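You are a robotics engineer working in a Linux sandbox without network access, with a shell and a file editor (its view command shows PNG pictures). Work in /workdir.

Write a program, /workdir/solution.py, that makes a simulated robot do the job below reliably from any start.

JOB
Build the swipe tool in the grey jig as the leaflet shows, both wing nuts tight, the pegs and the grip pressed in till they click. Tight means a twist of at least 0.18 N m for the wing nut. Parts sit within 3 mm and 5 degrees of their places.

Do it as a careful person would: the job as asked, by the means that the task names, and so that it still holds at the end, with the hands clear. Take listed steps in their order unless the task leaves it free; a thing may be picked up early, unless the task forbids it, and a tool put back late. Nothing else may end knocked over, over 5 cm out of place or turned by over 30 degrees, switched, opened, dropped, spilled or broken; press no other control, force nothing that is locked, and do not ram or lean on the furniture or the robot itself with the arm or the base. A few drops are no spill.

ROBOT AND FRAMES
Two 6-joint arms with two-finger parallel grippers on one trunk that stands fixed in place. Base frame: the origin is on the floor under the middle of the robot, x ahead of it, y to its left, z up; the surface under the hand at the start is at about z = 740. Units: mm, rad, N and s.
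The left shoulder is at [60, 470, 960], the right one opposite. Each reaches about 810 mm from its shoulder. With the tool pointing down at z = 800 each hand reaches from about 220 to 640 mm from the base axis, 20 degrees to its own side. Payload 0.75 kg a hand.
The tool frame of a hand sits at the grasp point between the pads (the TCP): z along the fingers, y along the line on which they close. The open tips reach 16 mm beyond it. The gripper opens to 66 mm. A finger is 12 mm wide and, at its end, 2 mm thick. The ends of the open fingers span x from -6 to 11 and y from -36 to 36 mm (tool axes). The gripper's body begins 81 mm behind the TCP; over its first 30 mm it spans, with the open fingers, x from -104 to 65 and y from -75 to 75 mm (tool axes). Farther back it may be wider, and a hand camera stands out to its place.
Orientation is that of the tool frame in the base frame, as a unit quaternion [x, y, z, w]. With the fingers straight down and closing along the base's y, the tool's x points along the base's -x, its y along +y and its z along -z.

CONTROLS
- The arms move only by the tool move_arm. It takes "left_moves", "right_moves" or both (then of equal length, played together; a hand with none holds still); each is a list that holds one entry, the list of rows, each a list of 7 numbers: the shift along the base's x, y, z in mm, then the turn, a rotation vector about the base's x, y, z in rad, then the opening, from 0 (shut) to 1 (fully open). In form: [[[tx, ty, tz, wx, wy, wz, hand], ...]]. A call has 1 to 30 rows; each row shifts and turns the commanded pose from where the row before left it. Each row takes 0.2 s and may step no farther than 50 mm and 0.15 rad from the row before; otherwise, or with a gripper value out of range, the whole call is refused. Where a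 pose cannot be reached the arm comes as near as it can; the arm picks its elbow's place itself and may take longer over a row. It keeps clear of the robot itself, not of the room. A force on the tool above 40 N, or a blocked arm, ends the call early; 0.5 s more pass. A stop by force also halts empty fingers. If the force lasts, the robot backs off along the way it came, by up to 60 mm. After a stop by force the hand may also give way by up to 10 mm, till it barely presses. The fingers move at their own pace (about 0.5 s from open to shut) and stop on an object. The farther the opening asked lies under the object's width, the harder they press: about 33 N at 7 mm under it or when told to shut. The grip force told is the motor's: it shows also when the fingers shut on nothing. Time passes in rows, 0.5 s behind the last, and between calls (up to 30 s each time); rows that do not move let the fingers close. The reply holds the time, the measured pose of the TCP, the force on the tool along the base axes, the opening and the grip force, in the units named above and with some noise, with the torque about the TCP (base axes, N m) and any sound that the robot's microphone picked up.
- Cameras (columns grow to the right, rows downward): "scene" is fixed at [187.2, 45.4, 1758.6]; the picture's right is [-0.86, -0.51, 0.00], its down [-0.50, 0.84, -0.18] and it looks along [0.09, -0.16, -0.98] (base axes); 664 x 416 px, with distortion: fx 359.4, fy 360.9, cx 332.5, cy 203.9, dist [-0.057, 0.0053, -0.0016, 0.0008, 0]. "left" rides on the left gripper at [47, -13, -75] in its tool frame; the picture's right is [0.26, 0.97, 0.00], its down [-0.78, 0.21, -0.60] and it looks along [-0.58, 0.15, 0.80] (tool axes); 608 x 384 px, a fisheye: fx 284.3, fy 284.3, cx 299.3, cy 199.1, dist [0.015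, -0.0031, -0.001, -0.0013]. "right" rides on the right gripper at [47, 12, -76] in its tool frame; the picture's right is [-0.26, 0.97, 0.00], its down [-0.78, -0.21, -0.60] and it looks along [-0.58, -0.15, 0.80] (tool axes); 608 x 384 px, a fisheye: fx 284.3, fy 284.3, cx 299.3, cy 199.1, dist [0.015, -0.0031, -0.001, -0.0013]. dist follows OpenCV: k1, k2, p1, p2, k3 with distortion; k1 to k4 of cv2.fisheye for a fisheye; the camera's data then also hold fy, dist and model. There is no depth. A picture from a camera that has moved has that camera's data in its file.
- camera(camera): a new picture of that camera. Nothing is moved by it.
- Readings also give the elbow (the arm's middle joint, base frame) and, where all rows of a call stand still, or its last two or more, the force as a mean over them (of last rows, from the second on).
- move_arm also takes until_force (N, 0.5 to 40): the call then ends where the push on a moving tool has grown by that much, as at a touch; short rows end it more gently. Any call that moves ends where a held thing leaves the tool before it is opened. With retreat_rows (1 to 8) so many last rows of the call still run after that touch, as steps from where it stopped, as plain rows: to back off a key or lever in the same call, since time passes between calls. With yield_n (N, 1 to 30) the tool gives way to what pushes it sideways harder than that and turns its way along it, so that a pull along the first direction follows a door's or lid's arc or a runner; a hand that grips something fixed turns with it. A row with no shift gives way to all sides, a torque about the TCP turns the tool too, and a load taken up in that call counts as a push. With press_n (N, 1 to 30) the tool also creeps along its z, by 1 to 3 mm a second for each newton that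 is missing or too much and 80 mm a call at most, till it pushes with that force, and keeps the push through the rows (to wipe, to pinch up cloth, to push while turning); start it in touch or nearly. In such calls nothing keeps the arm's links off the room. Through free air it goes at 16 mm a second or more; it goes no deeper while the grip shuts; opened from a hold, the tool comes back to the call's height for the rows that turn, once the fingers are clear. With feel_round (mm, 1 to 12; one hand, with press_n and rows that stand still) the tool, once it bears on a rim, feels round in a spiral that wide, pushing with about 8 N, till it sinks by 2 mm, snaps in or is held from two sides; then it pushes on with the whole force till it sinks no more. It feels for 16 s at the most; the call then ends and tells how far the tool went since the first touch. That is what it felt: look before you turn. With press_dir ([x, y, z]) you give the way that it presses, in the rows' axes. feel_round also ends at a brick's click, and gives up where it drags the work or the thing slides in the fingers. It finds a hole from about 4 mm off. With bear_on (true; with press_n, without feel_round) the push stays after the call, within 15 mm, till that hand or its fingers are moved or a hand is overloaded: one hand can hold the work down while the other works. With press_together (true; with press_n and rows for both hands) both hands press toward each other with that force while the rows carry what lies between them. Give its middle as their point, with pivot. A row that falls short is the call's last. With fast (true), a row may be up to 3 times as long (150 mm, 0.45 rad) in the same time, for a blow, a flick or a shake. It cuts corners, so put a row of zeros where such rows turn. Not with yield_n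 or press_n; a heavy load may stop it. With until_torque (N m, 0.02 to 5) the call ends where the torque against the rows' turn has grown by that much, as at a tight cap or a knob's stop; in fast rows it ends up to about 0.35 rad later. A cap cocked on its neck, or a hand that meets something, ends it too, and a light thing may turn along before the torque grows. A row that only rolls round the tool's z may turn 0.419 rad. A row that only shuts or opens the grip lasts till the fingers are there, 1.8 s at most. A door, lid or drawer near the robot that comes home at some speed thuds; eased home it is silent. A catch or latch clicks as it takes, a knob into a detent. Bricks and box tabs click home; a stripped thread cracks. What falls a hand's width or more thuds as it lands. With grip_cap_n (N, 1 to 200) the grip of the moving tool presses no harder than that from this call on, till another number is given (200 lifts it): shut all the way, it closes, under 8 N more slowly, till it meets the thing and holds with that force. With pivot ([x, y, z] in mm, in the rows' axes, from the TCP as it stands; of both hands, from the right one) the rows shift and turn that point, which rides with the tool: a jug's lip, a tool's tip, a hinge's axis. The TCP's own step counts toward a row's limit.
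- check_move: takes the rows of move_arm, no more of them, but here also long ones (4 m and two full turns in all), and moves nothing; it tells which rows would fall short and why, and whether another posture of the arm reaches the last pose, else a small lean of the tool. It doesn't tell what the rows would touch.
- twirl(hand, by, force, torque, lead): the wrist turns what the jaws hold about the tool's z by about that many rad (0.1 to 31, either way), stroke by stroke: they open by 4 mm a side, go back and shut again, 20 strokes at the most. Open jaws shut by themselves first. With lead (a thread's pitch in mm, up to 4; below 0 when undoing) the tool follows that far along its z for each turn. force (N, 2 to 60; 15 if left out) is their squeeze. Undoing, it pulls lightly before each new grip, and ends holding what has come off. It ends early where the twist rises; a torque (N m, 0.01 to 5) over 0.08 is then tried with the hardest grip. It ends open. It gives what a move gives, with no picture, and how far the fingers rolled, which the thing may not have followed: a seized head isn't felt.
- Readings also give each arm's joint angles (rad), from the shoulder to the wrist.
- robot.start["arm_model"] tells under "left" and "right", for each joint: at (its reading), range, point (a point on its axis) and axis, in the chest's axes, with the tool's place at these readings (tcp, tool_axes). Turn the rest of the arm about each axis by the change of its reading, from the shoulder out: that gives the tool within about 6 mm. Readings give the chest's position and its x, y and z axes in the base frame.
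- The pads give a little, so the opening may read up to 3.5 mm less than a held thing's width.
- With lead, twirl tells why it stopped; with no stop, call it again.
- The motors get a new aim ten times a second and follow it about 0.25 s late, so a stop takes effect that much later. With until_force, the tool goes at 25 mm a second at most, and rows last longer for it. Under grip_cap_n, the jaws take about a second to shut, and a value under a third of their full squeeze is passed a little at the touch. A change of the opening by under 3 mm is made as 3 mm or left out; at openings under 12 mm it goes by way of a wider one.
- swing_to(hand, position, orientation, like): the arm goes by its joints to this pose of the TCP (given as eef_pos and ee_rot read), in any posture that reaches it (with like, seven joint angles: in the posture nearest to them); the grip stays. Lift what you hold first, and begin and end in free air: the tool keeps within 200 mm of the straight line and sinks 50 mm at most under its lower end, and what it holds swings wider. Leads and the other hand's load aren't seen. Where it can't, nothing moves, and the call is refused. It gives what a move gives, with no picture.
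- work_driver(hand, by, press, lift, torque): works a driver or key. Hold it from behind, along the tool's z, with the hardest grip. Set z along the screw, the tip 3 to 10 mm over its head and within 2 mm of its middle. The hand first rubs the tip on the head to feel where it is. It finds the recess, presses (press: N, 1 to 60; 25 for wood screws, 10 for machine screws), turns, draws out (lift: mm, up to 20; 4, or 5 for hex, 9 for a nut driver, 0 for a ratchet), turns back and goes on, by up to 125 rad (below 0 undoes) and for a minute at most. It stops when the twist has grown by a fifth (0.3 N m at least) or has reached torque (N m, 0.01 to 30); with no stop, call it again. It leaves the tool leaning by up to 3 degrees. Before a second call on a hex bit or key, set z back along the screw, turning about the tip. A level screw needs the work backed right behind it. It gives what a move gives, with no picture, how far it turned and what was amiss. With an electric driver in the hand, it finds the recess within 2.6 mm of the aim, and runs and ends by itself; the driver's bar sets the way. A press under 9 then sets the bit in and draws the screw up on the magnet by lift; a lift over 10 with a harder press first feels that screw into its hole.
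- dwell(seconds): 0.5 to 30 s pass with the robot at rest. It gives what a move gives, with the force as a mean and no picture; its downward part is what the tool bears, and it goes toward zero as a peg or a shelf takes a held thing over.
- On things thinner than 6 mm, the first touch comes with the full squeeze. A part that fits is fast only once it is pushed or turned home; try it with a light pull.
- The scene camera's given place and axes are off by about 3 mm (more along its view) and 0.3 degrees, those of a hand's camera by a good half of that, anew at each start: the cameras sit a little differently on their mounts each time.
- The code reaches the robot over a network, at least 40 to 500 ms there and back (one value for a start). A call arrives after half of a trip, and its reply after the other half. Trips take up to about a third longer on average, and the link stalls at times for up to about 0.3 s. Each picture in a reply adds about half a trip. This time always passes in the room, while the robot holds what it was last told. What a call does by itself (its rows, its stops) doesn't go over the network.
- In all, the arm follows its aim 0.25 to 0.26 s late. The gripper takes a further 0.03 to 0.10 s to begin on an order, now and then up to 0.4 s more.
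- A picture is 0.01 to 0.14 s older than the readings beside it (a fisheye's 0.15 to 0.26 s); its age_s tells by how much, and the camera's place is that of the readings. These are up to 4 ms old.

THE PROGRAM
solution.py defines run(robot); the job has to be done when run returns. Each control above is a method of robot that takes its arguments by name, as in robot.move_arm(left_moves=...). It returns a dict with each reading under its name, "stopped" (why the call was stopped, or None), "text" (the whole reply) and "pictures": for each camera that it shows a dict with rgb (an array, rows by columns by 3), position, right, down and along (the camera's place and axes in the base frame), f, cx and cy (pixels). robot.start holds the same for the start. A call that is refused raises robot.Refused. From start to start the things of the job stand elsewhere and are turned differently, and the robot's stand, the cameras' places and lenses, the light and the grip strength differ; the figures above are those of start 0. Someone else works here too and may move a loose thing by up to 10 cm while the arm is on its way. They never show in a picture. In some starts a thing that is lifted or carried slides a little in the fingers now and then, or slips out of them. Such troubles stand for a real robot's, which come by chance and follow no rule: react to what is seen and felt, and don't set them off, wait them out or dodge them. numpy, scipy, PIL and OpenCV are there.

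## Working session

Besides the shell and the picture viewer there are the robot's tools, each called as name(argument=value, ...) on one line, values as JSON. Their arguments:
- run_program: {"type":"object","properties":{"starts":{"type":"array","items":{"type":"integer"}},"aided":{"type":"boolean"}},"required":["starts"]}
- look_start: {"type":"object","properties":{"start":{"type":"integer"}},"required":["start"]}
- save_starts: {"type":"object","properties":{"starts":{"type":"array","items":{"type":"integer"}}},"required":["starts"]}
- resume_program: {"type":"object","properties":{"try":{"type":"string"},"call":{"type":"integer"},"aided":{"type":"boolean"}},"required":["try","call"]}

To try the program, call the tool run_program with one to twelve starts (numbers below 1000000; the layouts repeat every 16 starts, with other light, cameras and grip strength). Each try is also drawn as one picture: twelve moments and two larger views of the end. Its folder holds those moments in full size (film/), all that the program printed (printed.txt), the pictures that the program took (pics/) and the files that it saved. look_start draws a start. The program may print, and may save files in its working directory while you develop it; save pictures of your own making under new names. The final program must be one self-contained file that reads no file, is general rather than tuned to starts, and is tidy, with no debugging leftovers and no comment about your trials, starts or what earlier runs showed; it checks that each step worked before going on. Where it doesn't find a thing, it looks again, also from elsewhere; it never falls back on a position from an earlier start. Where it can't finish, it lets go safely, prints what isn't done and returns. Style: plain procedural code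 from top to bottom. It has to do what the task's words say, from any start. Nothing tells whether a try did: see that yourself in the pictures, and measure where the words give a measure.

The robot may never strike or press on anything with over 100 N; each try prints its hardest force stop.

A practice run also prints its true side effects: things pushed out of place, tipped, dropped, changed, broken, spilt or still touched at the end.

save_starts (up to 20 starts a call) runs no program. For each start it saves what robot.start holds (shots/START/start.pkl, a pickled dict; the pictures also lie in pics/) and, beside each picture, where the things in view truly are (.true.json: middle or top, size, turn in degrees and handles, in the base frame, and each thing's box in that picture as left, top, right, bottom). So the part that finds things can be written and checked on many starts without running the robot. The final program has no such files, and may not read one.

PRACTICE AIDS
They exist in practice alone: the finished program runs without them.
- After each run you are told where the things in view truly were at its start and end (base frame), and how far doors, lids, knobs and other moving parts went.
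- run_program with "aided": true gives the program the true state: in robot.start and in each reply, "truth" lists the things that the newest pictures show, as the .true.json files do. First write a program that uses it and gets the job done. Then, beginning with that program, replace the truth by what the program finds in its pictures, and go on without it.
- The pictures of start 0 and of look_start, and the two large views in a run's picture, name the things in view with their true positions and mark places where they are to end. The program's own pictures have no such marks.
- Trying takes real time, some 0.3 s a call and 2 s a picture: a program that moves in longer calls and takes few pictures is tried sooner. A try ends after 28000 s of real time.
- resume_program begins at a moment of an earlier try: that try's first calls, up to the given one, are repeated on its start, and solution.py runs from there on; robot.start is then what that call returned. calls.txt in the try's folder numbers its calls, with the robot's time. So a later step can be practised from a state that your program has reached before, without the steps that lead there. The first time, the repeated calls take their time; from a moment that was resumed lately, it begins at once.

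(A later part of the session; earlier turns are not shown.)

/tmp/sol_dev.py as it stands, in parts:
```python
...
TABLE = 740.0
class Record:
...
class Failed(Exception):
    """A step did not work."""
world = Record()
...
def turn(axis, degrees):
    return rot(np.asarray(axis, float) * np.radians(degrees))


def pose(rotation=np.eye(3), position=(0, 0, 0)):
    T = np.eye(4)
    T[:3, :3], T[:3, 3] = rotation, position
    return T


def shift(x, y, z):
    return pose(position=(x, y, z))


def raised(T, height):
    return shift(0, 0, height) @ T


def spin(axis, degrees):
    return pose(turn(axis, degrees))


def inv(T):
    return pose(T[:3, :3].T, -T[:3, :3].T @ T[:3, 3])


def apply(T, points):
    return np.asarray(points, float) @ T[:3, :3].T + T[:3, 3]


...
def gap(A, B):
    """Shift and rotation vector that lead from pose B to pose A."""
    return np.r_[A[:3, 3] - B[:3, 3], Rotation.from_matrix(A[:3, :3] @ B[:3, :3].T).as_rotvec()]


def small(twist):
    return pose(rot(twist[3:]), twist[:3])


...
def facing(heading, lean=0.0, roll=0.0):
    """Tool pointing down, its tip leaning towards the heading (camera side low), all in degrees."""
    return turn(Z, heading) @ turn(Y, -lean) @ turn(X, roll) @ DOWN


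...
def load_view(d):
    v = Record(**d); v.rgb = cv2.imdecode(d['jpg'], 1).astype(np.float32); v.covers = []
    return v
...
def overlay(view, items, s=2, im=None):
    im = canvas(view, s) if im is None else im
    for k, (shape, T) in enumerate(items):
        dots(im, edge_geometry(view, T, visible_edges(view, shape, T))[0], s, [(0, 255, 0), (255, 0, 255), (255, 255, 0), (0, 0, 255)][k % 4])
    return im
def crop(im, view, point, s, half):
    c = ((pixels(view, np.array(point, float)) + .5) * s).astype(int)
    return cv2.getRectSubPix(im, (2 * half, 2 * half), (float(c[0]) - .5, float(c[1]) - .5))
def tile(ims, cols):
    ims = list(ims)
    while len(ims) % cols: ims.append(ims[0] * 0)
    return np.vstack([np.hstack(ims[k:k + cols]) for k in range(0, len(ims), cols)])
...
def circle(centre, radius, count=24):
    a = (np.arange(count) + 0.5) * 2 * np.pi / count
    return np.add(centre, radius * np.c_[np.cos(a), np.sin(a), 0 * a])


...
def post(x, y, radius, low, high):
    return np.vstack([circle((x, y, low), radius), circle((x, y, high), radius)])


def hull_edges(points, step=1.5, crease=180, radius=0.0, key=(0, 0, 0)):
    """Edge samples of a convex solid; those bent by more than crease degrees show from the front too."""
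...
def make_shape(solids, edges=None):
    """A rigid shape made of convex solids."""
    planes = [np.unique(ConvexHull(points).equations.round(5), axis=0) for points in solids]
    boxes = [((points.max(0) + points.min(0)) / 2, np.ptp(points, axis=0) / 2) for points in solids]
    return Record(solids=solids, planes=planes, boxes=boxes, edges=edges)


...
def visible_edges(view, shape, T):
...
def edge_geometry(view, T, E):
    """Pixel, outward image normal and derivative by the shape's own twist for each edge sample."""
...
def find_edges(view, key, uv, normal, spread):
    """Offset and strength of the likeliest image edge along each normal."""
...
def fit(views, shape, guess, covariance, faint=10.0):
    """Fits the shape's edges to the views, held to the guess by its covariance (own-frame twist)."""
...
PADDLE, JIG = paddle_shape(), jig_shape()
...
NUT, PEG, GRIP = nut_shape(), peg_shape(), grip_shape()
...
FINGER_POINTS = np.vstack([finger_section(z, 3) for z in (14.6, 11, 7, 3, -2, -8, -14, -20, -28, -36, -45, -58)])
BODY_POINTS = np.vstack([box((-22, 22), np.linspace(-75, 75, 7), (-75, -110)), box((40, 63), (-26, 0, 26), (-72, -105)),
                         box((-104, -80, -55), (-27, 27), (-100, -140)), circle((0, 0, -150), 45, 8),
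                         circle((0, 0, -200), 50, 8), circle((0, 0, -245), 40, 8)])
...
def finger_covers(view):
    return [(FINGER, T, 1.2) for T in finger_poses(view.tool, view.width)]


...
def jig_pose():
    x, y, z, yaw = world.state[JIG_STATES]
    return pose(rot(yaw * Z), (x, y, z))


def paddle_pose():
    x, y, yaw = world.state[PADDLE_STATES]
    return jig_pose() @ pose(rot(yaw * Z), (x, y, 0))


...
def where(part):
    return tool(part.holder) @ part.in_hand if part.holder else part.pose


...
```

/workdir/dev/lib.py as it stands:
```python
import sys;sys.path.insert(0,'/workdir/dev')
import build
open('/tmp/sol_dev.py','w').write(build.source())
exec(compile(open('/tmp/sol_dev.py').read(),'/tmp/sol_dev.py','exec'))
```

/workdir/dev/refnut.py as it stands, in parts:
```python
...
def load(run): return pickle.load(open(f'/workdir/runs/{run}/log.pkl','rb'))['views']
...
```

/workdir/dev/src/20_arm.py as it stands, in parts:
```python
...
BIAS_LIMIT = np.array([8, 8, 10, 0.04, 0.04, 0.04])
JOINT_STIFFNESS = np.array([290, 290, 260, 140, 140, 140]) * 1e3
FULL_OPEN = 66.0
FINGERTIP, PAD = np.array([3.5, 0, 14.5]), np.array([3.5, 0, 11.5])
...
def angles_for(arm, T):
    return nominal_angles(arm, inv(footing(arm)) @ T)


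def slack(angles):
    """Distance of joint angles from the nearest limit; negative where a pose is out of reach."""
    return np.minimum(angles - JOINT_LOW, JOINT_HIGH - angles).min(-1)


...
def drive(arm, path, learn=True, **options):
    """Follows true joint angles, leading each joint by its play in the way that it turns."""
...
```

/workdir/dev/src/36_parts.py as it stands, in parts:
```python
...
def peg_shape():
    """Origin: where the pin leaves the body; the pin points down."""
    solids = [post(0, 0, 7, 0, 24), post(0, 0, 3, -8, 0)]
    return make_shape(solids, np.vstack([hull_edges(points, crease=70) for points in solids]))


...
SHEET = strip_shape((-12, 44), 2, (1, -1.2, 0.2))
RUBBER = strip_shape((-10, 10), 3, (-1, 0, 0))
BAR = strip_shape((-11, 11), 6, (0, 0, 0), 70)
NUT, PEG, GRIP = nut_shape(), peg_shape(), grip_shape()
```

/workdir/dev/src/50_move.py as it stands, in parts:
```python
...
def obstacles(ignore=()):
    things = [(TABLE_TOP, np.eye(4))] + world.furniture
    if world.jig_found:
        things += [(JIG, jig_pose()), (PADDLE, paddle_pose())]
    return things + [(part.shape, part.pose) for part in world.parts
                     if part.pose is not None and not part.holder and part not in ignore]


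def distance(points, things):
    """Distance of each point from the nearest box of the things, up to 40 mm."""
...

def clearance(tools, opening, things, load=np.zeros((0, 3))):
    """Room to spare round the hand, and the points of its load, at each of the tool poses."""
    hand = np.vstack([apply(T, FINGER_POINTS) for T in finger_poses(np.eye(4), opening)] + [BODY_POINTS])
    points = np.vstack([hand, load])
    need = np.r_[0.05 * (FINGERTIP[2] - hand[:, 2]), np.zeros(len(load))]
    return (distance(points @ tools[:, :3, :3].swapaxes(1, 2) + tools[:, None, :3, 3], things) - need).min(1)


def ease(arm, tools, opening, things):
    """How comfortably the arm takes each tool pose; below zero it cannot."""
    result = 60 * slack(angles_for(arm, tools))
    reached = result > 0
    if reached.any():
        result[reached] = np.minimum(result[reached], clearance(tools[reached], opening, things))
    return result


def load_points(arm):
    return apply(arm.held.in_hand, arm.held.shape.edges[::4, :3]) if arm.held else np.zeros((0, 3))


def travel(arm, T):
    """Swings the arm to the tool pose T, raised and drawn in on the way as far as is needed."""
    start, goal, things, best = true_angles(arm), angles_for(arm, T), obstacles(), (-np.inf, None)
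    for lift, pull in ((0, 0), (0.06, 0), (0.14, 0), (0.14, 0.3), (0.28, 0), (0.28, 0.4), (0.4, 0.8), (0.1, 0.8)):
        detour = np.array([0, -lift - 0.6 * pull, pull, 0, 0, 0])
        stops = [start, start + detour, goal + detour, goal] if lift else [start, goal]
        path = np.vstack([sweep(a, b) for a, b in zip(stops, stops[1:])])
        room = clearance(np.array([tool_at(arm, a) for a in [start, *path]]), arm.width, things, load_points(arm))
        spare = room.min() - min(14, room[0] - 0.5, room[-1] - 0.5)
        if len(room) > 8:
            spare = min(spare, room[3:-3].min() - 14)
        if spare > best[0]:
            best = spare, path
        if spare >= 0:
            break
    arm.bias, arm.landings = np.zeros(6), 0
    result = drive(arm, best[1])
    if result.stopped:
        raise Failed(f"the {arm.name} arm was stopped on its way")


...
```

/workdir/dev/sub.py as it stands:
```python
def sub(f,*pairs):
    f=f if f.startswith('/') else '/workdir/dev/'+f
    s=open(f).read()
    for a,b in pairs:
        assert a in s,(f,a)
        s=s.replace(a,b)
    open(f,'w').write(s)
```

View /tmp/m.png

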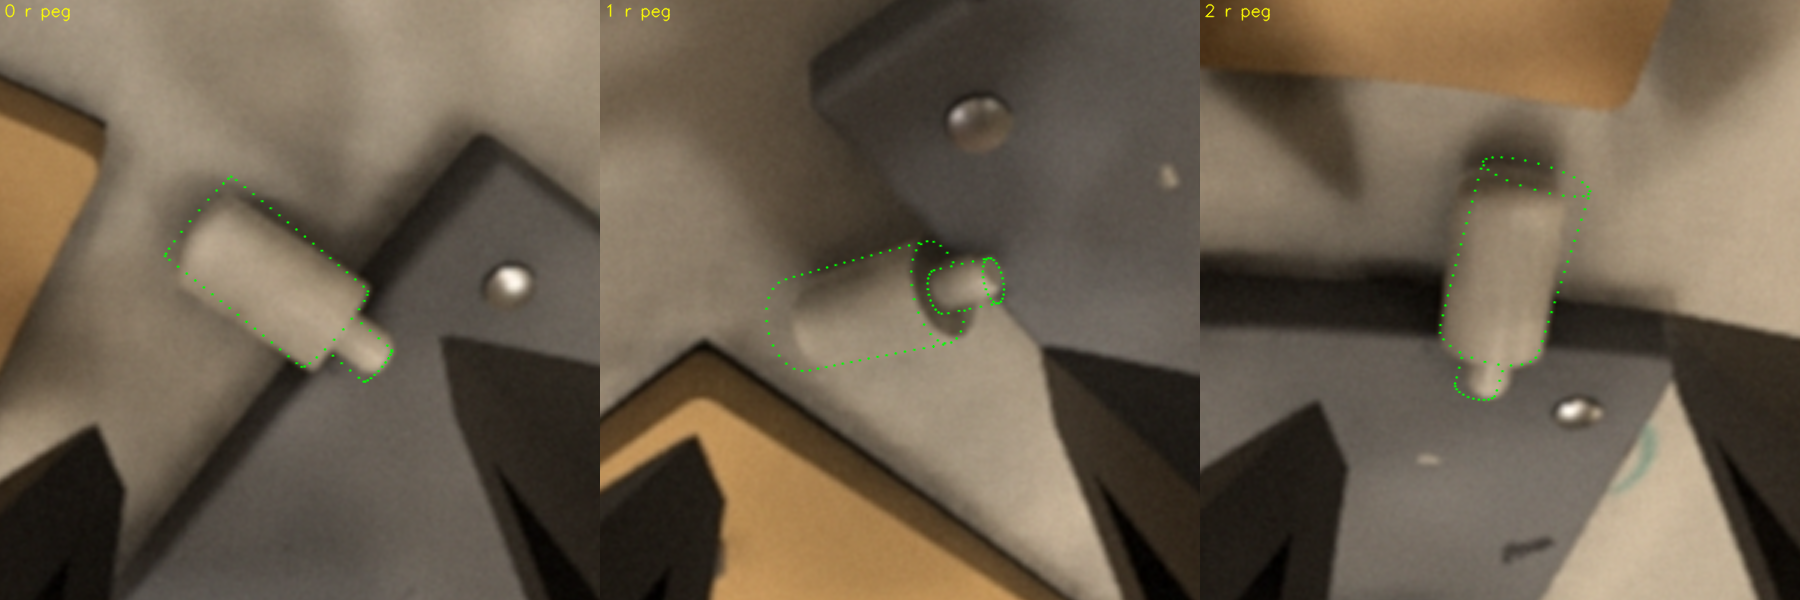

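```bash
cd /workdir/dev; python3 - <<'E'
import json
for t in json.load(open('/workdir/shots/0/pics/000_scene.true.json'))['things']: print(t)
E
cat > /tmp/a.py <<'E'
exec(open('/workdir/dev/lib.py').read())
world.parts=[]
V=pickle.load(open('/workdir/runs/022_start0/log.pkl','rb'))['views']
vs=[load_view(d) for d in V]
for v in vs: v.covers=finger_covers(v)
T0=V[0]['fits'][0][1]
rng=np.random.default_rng(0); res=[]
for k in range(40):
    T=T0@small(rng.normal(size=6)*[1,1,1.5,.08,.08,0])
    f=fit(vs,PEG,T,np.diag([1.5,1.5,1.5,.06,.06,.001])**2,5); res.append((f.count,f.share,f.pose))
res.sort(key=lambda r:-r[0])
for r in res[:6]: print(r[0],round(r[1],2),gap(inv(T0)@r[2],np.eye(4))*[1,1,1,57,57,57])
T=res[0][2]
cv2.imwrite('/tmp/m.png',tile([crop(overlay(v,[(PEG,T)],5),v,apply(T,(0,0,8)),5,300) for v in vs],3))
E
rm /tmp/m.png; python3 /tmp/a.py
```

```text
{'name': 'swipe sheet', 'centre': [378.0, 221.0, 761.0], 'size': [130.0, 56.0, 2.0], 'yaw': 2.0, 'tilt': 0, 'foot_top_z': [760.0, 762.0], 'box': [215, 271, 244, 306]}
{'name': 'rubber strip', 'centre': [380.0, 161.0, 761.0], 'size': [130.0, 20.0, 3.0], 'yaw': 2.0, 'tilt': 0, 'foot_top_z': [760.0, 763.0], 'box': [229, 257, 243, 271]}
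{'name': 'clamp bar', 'centre': [383.0, 108.0, 763.0], 'size': [130.0, 22.0, 6.0], 'yaw': 2.0, 'tilt': 0, 'foot_top_z': [760.0, 766.0]}
{'name': 'wing nut', 'centre': [328.0, -292.0, 761.0], 'size': [32.0, 14.0, 18.0], 'yaw': -179.0, 'tilt': 90, 'foot_top_z': [754.0, 768.0], 'box': [345, 141, 355, 150]}
{'name': 'wing nut', 'centre': [277.0, -307.0, 747.0], 'size': [32.0, 14.0, 18.0], 'yaw': -32.0, 'tilt': 90, 'foot_top_z': [740.0, 754.0], 'box': [364, 145, 373, 155]}
{'name': 'guide peg', 'centre': [307.0, -197.0, 751.0], 'size': [14.0, 14.0, 32.0], 'yaw': -95.0, 'tilt': 111, 'foot_top_z': [739.0, 764.0], 'box': [337, 171, 345, 181]}
{'name': 'guide peg', 'centre': [429.0, -197.0, 751.0], 'size': [14.0, 14.0, 32.0], 'yaw': -105.0, 'tilt': 110, 'foot_top_z': [739.0, 763.0], 'box': [301, 151, 310, 159]}
{'name': 'teal grip', 'centre': [343.0, -410.0, 751.0], 'size': [26.0, 96.0, 22.0], 'yaw': 0.0, 'tilt': 0, 'foot_top_z': [740.0, 761.0], 'box': [357, 96, 377, 122]}
{'name': 'parts block', 'centre': [390.0, -290.0, 750.0], 'size': [124.0, 180.0, 21.0], 'yaw': -90.0, 'tilt': 0, 'foot_top_z': [740.0, 761.0], 'box': [295, 105, 369, 169]}
{'name': 'swipe paddle', 'centre': [378.0, -75.0, 768.0], 'size': [190.0, 165.0, 33.0], 'yaw': -90.0, 'tilt': 0, 'foot_top_z': [752.0, 785.0], 'box': [255, 157, 325, 218]}
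{'name': 'strip rest', 'centre': [380.0, 171.0, 750.0], 'size': [164.0, 120.0, 20.0], 'yaw': -88.0, 'tilt': 0, 'foot_top_z': [740.0, 760.0], 'box': [217, 248, 243, 305]}
{'name': 'leaflet', 'centre': [719.0, -195.0, 873.0], 'size': [420.0, 193.0, 265.0], 'yaw': -90.0, 'tilt': 0, 'foot_top_z': [740.0, 1005.0], 'box': [118, -15, 288, 184]}
163 0.6 [ 0.15 -0.24  1.77 -7.71  1.36  0.09]
163 0.6 [ 0.56 -0.32 -0.75 -6.79  0.17  0.13]
160 0.59 [ 0.62 -0.21 -0.26 -5.54 -3.61  0.01]
159 0.59 [-0.03 -0.17  1.63 -7.28  2.71  0.31]
157 0.58 [ 0.63 -0.21 -0.67 -6.27  0.07  0.37]
157 0.58 [ 0.61 -0.22 -0.27 -5.48 -3.7  -0.15]
```

View /tmp/m.png

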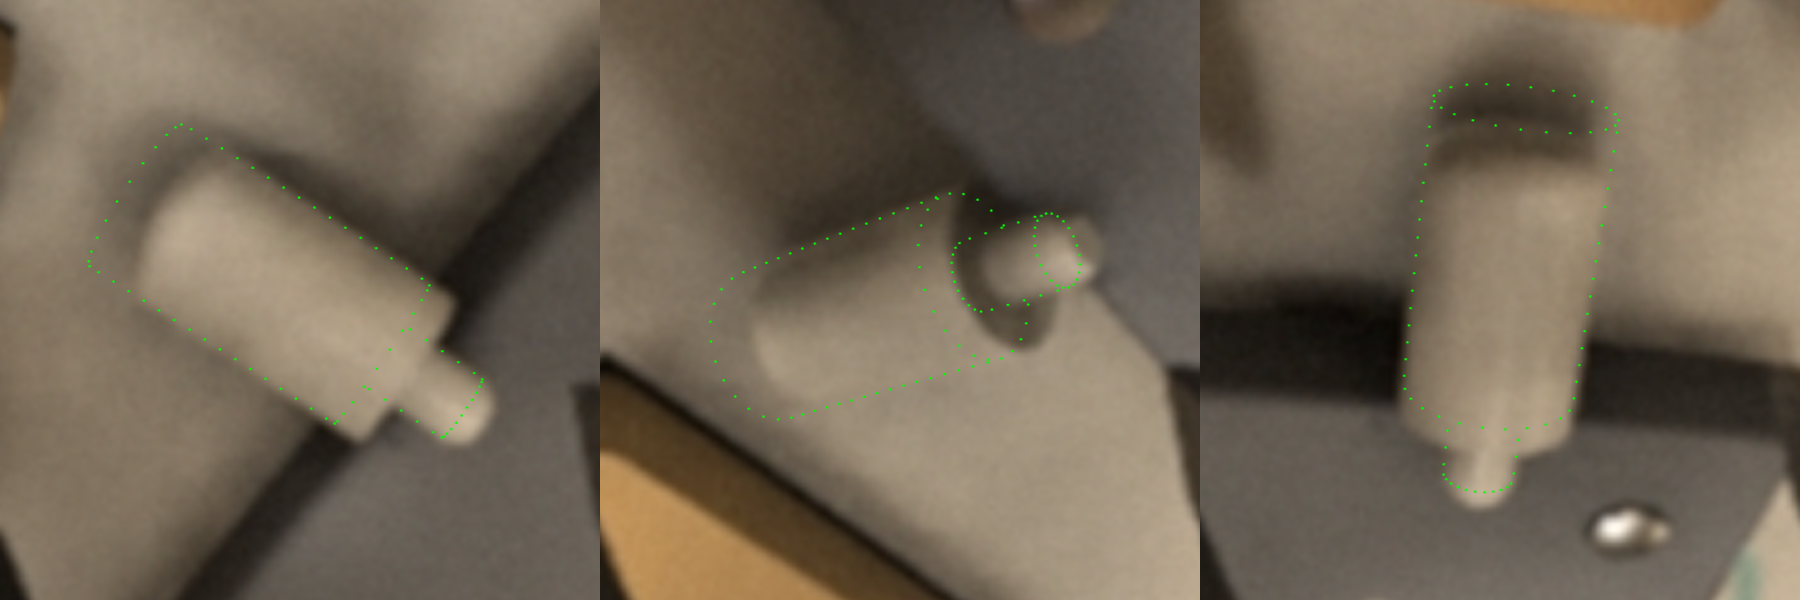

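```bash
cd /workdir/dev; cat > /tmp/a.py <<'E'
exec(open('/workdir/dev/lib.py').read())
world.parts=[]
V=pickle.load(open('/workdir/runs/022_start0/log.pkl','rb'))['views']
vs=[load_view(d) for d in V]
for v in vs: v.covers=finger_covers(v)
T=V[0]['fits'][0][1]@small(np.r_[.15,-.24,-2,-.13,.02,0])
def shape(p):
    L,c,P,r,R,k=[p[n] for n in 'L c P r R k'.split()]
    body=np.vstack([post(0,0,R,0,L-c),circle((0,0,L-.3*c),R-.3*c),circle((0,0,L),R-c)])
    pin=np.vstack([post(0,0,r,-P+k,0),circle((0,0,-P),r-k)])
    return make_shape([body,pin],np.vstack([hull_edges(q,1.0,crease=70) for q in (body,pin)]))
def cost(p,update=False):
    global T
    S=shape(p); c=n=0
    f=fit(vs,S,T,np.diag([.7,.7,.7,.04,.04,.001])**2,5)
    if update: T=f.pose
    for v in vs:
        E=visible_edges(v,S,f.pose); uv,nn,_=edge_geometry(v,f.pose,E); o,s=find_edges(v,E[:,17:],uv,nn,1.0)
        c+=np.where(s>2,1-np.exp(-o**2/1.2),.8).sum(); n+=len(o)
    return c/n
p=dict(L=24,c=2,P=8,r=3,R=7,k=1)
best=cost(p,True)
for step in (1,.6,.4,.25,.15):
    best=cost(p,True)
    for k in p:
        for s in (-step,step):
            q=dict(p); q[k]+=s
            if q['k']<.1: continue
            c=cost(q)
            if c<best: best,p=c,q; break
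    print(round(best,3),{k:round(v,2) for k,v in p.items()})
S=shape(p); cost(p,True)
print(T)
cv2.imwrite('/tmp/m.png',tile([crop(overlay(v,[(S,T)],5),v,apply(T,(0,0,8)),5,300) for v in vs],3))
E
rm /tmp/m.png; python3 /tmp/a.py
```

```text
0.292 {'L': 23, 'c': 3, 'P': 8, 'r': 3, 'R': 7, 'k': 1}
0.264 {'L': 23, 'c': 2.4, 'P': 7.4, 'r': 3, 'R': 7, 'k': 1}
0.255 {'L': 23, 'c': 2.0, 'P': 7.4, 'r': 3, 'R': 7, 'k': 1}
0.255 {'L': 23, 'c': 2.0, 'P': 7.4, 'r': 3, 'R': 7, 'k': 1}
0.253 {'L': 23, 'c': 2.0, 'P': 7.4, 'r': 2.85, 'R': 7, 'k': 1}
[[   0.03    1.      0.05  306.28]
 [   0.35    0.03   -0.94 -192.84]
 [  -0.94    0.05   -0.35  753.18]
 [   0.      0.      0.      1.  ]]
```

View /tmp/m.png

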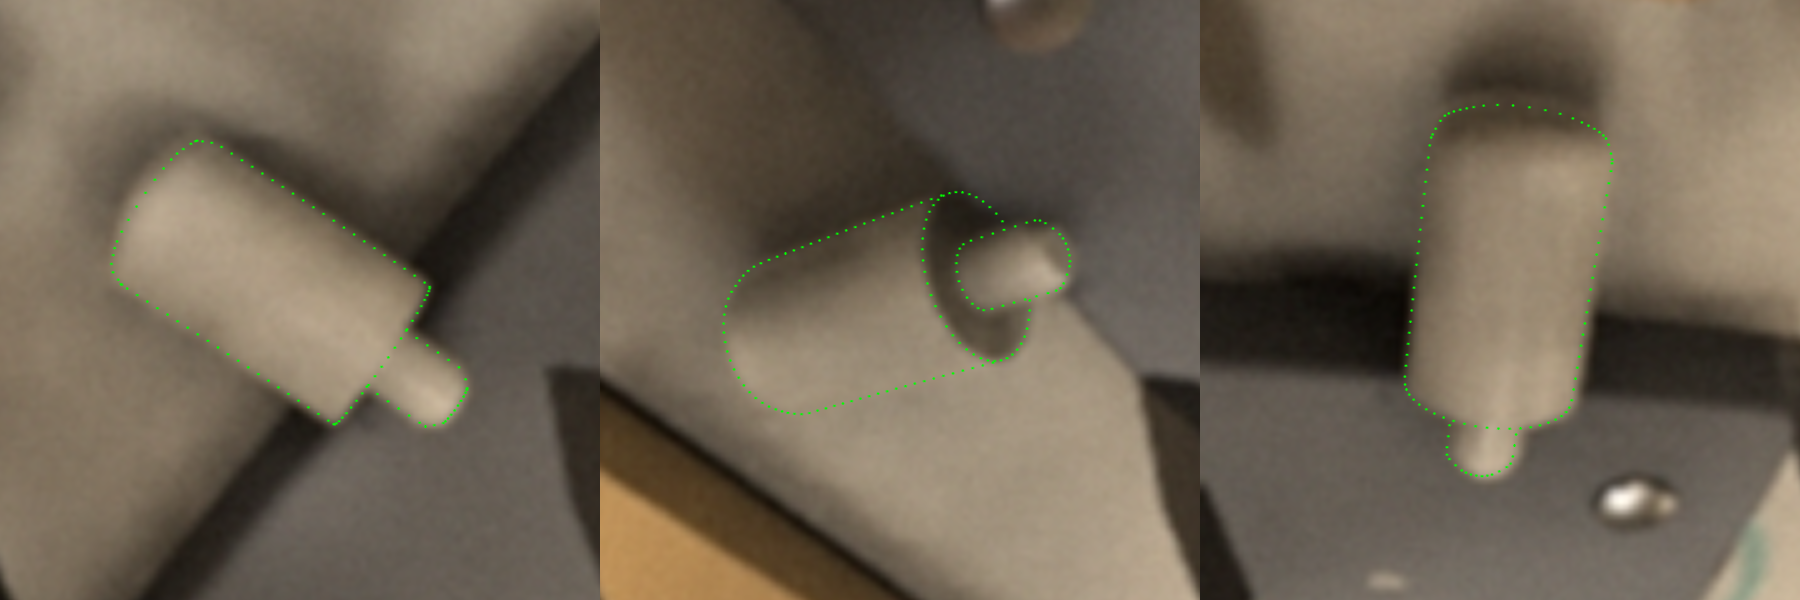

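```bash
cd /workdir/dev; python3 - <<'E'
from sub import sub
sub('src/36_parts.py',
('''    solids = [post(0, 0, 7, 0, 24), post(0, 0, 3, -8, 0)]
''','''    solids = [np.vstack([post(0, 0, 7, 0, 21.2), circle((0, 0, 22.7), 6.4), circle((0, 0, 23.4), 4.8)]),
              np.vstack([post(0, 0, 2.9, -6.6, 0), circle((0, 0, -7.6), 1.9)])]
'''))
sub('src/20_arm.py',
('JOINT_STIFFNESS = np.array([290, 290, 260, 140, 140, 140]) * 1e3\n',''))
s=open('src/50_move.py').read()
a=s.index('def clearance'); b=s.index('def load_points')
s=s[:a]+'''def clearance(tools, opening, things, load=np.zeros((0, 3))):
    """Room to spare round the hand, and the points of its load, at each of the tool poses."""
    points = np.vstack([FINGER_POINTS, FINGER_POINTS * (1, -1, 1), BODY_POINTS, load])
    side = np.r_[np.repeat([0.5, -0.5], len(FINGER_POINTS)), np.zeros(len(BODY_POINTS) + len(load))]
    need = 0.05 * (FINGERTIP[2] - points[:, 2]) * (np.arange(len(points)) < len(points) - len(load))
    points = points + (np.reshape(opening, (-1, 1)) * side)[..., None] * Y
    return (distance(points @ tools[:, :3, :3].swapaxes(1, 2) + tools[:, None, :3, 3], things) - need).min(1)


def ease(arm, tools, opening, things):
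    """How comfortably the arm takes each tool pose, and gets there from above; below zero it cannot."""
    result = 40 * np.minimum(slack(angles_for(arm, tools)), slack(angles_for(arm, raised(tools, 30))) + 0.05)
    result[tools[:, 2, 2] > -0.5] = -1
    reached, opening = result > 0, np.broadcast_to(opening, result.shape)
    for chunk in np.array_split(np.flatnonzero(reached), 1 + reached.sum() // 1000) if reached.any() else ():
        result[chunk] = np.minimum(result[chunk], 2 * clearance(tools[chunk], opening[chunk], things))
    return result


'''+s[b:]
s=s.replace('''    arm.bias, arm.landings = np.zeros(6), 0
    result = drive(arm, best[1])
    if result.stopped:
''','''    if best[0] < -10:
        raise Failed(f"the {arm.name} arm finds no free way")
    arm.bias, arm.landings = np.zeros(6), 0
    if drive(arm, best[1]).stopped:
''')
open('src/50_move.py','w').write(s)
E
cat > src/60_grasp.py <<'E'
# ---------------------------------------------------------------- ways to hold each kind of part

def grasp_at(point, heading, lean, depth=3.0):
    """Tool pose, in a part's frame, that has the point between the pads, so deep behind their tips."""
    R = facing(heading, lean)
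    return pose(R, point - R @ (FINGERTIP - depth * Z))


def reaching(point, heading, lean, below):
    """Such a grasp whose lowest corner reaches so far below the point."""
    return grasp_at(point, heading, lean, (below - 5 * abs(np.sin(np.radians(lean)))) / np.cos(np.radians(lean)))


def make_grasps(rows):
    """Rows of tool pose, width between the pads, and cost."""
    poses, widths, costs = map(np.array, zip(*rows))
    return Record(poses=poses, widths=widths, costs=costs)


def strip_grasps(shape, heft):
    """By the long edges; off the middle the weight twists the grip, and on a flat top little edge is left."""
    (x, _, z), (half, _, _) = shape.boxes[0]
    return make_grasps((reaching((x, y, z), heading, lean, z + under), 2 * half + 1.8,
                        heft * abs(y) + (under < 0) * 8 / z + abs(lean) / 100)
                       for y in (0, -12, 12, -26, 26) for heading in (90, -90) for lean in range(-45, 56, 5)
                       for under in (4.5, -0.4))


def all_round(point, width, cost, heading=0, depth=3.0):
    """Grasps that close along one line, from every side round it."""
    return [(grasp_at(point, heading + half, lean, depth), width, cost)
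            for half in (0, 180) for lean in range(-180, 180, 5)]


def make_kind(name, shape, grasps, force, rests):
    points = np.vstack(shape.solids)
    middle = (points.min(0) + points.max(0)) / 2
    rests = [shift(*-apply(T, middle)[:2], -apply(T, points)[:, 2].min()) @ T for T in rests]
    return Record(name=name, shape=shape, grasps=grasps, force=force, rests=rests, points=points, middle=middle)


UPRIGHT, LYING = np.eye(4), spin(Y, 90)
SHEET_KIND = make_kind("sheet", SHEET, strip_grasps(SHEET, 0.08), 10, [UPRIGHT])
RUBBER_KIND = make_kind("rubber strip", RUBBER, strip_grasps(RUBBER, 0.05), 15, [UPRIGHT])
BAR_KIND = make_kind("clamp bar", BAR, strip_grasps(BAR, 0.25), 200, [UPRIGHT])
NUT_KIND = make_kind("wing nut", NUT, make_grasps(all_round((0, 0, 13), 32, 0)), 20, [LYING, UPRIGHT])
PEG_KIND = make_kind("peg", PEG, make_grasps(all_round((0, 0, 14), 14, 0)), 200, [LYING])
GRIP_KIND = make_kind("grip", GRIP, make_grasps(
    (reaching((x, 0, 8), heading, lean, 6), 26, abs(x) / 10 + abs(lean) / 50)
    for x in (0, -15, 15) for heading in (0, 180) for lean in range(-45, 51, 5)), 200, [UPRIGHT])
E
cat > src/65_plan.py <<'E'
# ---------------------------------------------------------------- planning a part's way to its seat

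def hold_costs(arm, part, places, grasps, room):
    """Cost of holding the part at each place by each grasp, with the fingers opened by so much room."""
    tools = places[:, None] @ grasps.poses
    openings = np.tile(np.minimum(grasps.widths + room, FULL_OPEN), len(places))
    comfort = ease(arm, tools.reshape(-1, 4, 4), openings, obstacles([part])).reshape(tools.shape[:2])
    return np.where(comfort > 0, 3 / (1 + comfort.clip(0)) + 3 * abs(tools[..., 2, 1]), np.inf)


def support(point):
    """Height of the furniture under points."""
    point = np.asarray(point, float)
    height = np.full(point.shape[:-1], TABLE)
    for shape, T in [(JIG, jig_pose()), (PADDLE, paddle_pose())] + world.trays:
        local = apply(inv(T), point)
        for centre, half in shape.boxes:
            if min(half[:2]) > 4:
                over = (abs(local - centre)[..., :2] < half[:2]).all(-1)
                height[over] = np.maximum(height[over], T[2, 3] + centre[2] + half[2])
    return height


def staging_places(part, rests):
    """Free places to lay the part down between two grasps: on the jig, or on the table round it."""
    spots = [(x, y, -8) for x in (-70, -105) for y in (-62, 62)] + [(-90, 0, 0)]
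    spots += [(x, y, -20) for x in (-205, -130, -50) for y in (-230, -150, -60, 60, 150, 230) if x < -200 or abs(y) > 140]
    spots = [spot for spot in apply(jig_pose(), spots) if spot[0] > world.table_edge + 45]
    places = np.array([shift(*spot) @ spin(Z, yaw) @ rest for spot in spots for yaw in range(0, 360, 15) for rest in rests])
    points = part.kind.shape.edges[::6, :3] @ places[:, :3, :3].swapaxes(1, 2) + places[:, None, :3, 3]
    free = distance(points + 6 * Z, obstacles([part])).min(1) > 5
    return places[free & (distance(points + 10 * Z, obstacles([part])).min(1) > 9)]


def loose_grasps(part):
    """Grasps from any side that leave it to the part to settle between the pads."""
    points, middle, rows = apply(part.pose, part.kind.points), apply(part.pose, part.kind.middle), []
    below = min(5.5, middle[2] - points[:, 2].min() - 0.5)
    for heading in range(0, 360, 10):
        width = 2 * abs((points - middle) @ turn(Z, heading)[:, 1]).max()
        rows += [(inv(part.pose) @ reaching(middle, heading, lean, below), width, width / 10 + abs(lean) / 30)
                 for lean in range(-40, 51, 10) if width < FULL_OPEN - 8]
    return make_grasps(rows)


def cheapest(costs):
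    """Least entry of a table of costs, and its indices."""
    return costs.min(), *np.unravel_index(costs.argmin(), costs.shape)


def plan(part, goals):
    """Next move: straight to a goal if one grasp serves for it, else to a place from where one does."""
    grasps, arms = part.kind.grasps, world.arms
    start = np.array([hold_costs(arm, part, part.pose[None], grasps, 12) + grasps.costs for arm in arms])
    finish = np.array([hold_costs(arm, part, goals, grasps, 6) for arm in arms])
    cost, a, place, g = cheapest(start + finish)
    places, final = goals, True
    if cost > 5:
        stages = staging_places(part, part.kind.rests)
        stage = np.array([hold_costs(arm, part, stages, grasps, 12) for arm in arms])
        onward = (stage + grasps.costs + finish.min(1, keepdims=True)).min((0, 2))
        staged = cheapest(start + stage + onward[:, None] + 3)
        if staged[0] < cost:
            (cost, a, place, g), places, final = staged, stages, False
    loose = cost == np.inf
    if loose:
        grasps, middle = loose_grasps(part), apply(part.pose, part.kind.middle)
        places = staging_places(part, [shift(*-middle[:2], -apply(part.pose, part.kind.points)[:, 2].min()) @ part.pose])
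        cost, a, place, g = cheapest(np.array([
            hold_costs(arm, part, part.pose[None], grasps, 10) + hold_costs(arm, part, places, grasps, 14) + grasps.costs
            + np.linalg.norm(places[:, None, :3, 3] - arm.shoulder, axis=2) / 100 for arm in arms]))
    if cost == np.inf:
        raise Failed(f"no hand can take the {part.kind.name} where it lies")
    return Record(arm=arms[a], grasp=grasps.poses[g], width=grasps.widths[g], place=places[place], cost=cost,
                  final=final and not loose, loose=loose)
E
cat lib.py; python3 - <<'E'
import pickle
exec(open('/workdir/dev/lib.py').read())
print([ (k.name,len(k.grasps.poses)) for k in (SHEET_KIND,NUT_KIND,PEG_KIND,GRIP_KIND)])
s=pickle.load(open('/workdir/shots/0/start.pkl','rb')); print(s.keys())
E
```

```text
import sys;sys.path.insert(0,'/workdir/dev')
import build
open('/tmp/sol_dev.py','w').write(build.source())
exec(compile(open('/tmp/sol_dev.py').read(),'/tmp/sol_dev.py','exec'))
[('sheet', 420), ('wing nut', 144), ('peg', 144), ('grip', 120)]
dict_keys(['stopped', 'text', 'time_s', 'left_eef_pos', 'left_ee_rot', 'left_wrist_force', 'left_torque', 'left_width', 'left_grip_force', 'left_joint angles', 'left_elbow', 'right_eef_pos', 'right_ee_rot', 'right_wrist_force', 'right_torque', 'right_width', 'right_grip_force', 'right_joint angles', 'right_elbow', 'chest position', 'chest axes', 'pictures', 'arm_model'])
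```

```bash
cd /workdir/dev; python3 - <<'E'
import cv2,numpy as np
ims=[]
for n in (2,4,5,7,8,10,11,12,13,14,6,9):
    im=cv2.imread(f'/workdir/shots/{n}/pics/000_scene.png'); im=cv2.resize(im,(600,376)); cv2.putText(im,str(n),(5,20),0,.7,(0,255,255),2); ims.append(im)
cv2.imwrite('/tmp/m.png',np.vstack([np.hstack(ims[k:k+3]) for k in range(0,12,3)]))
E
```

```text
(no output)
```

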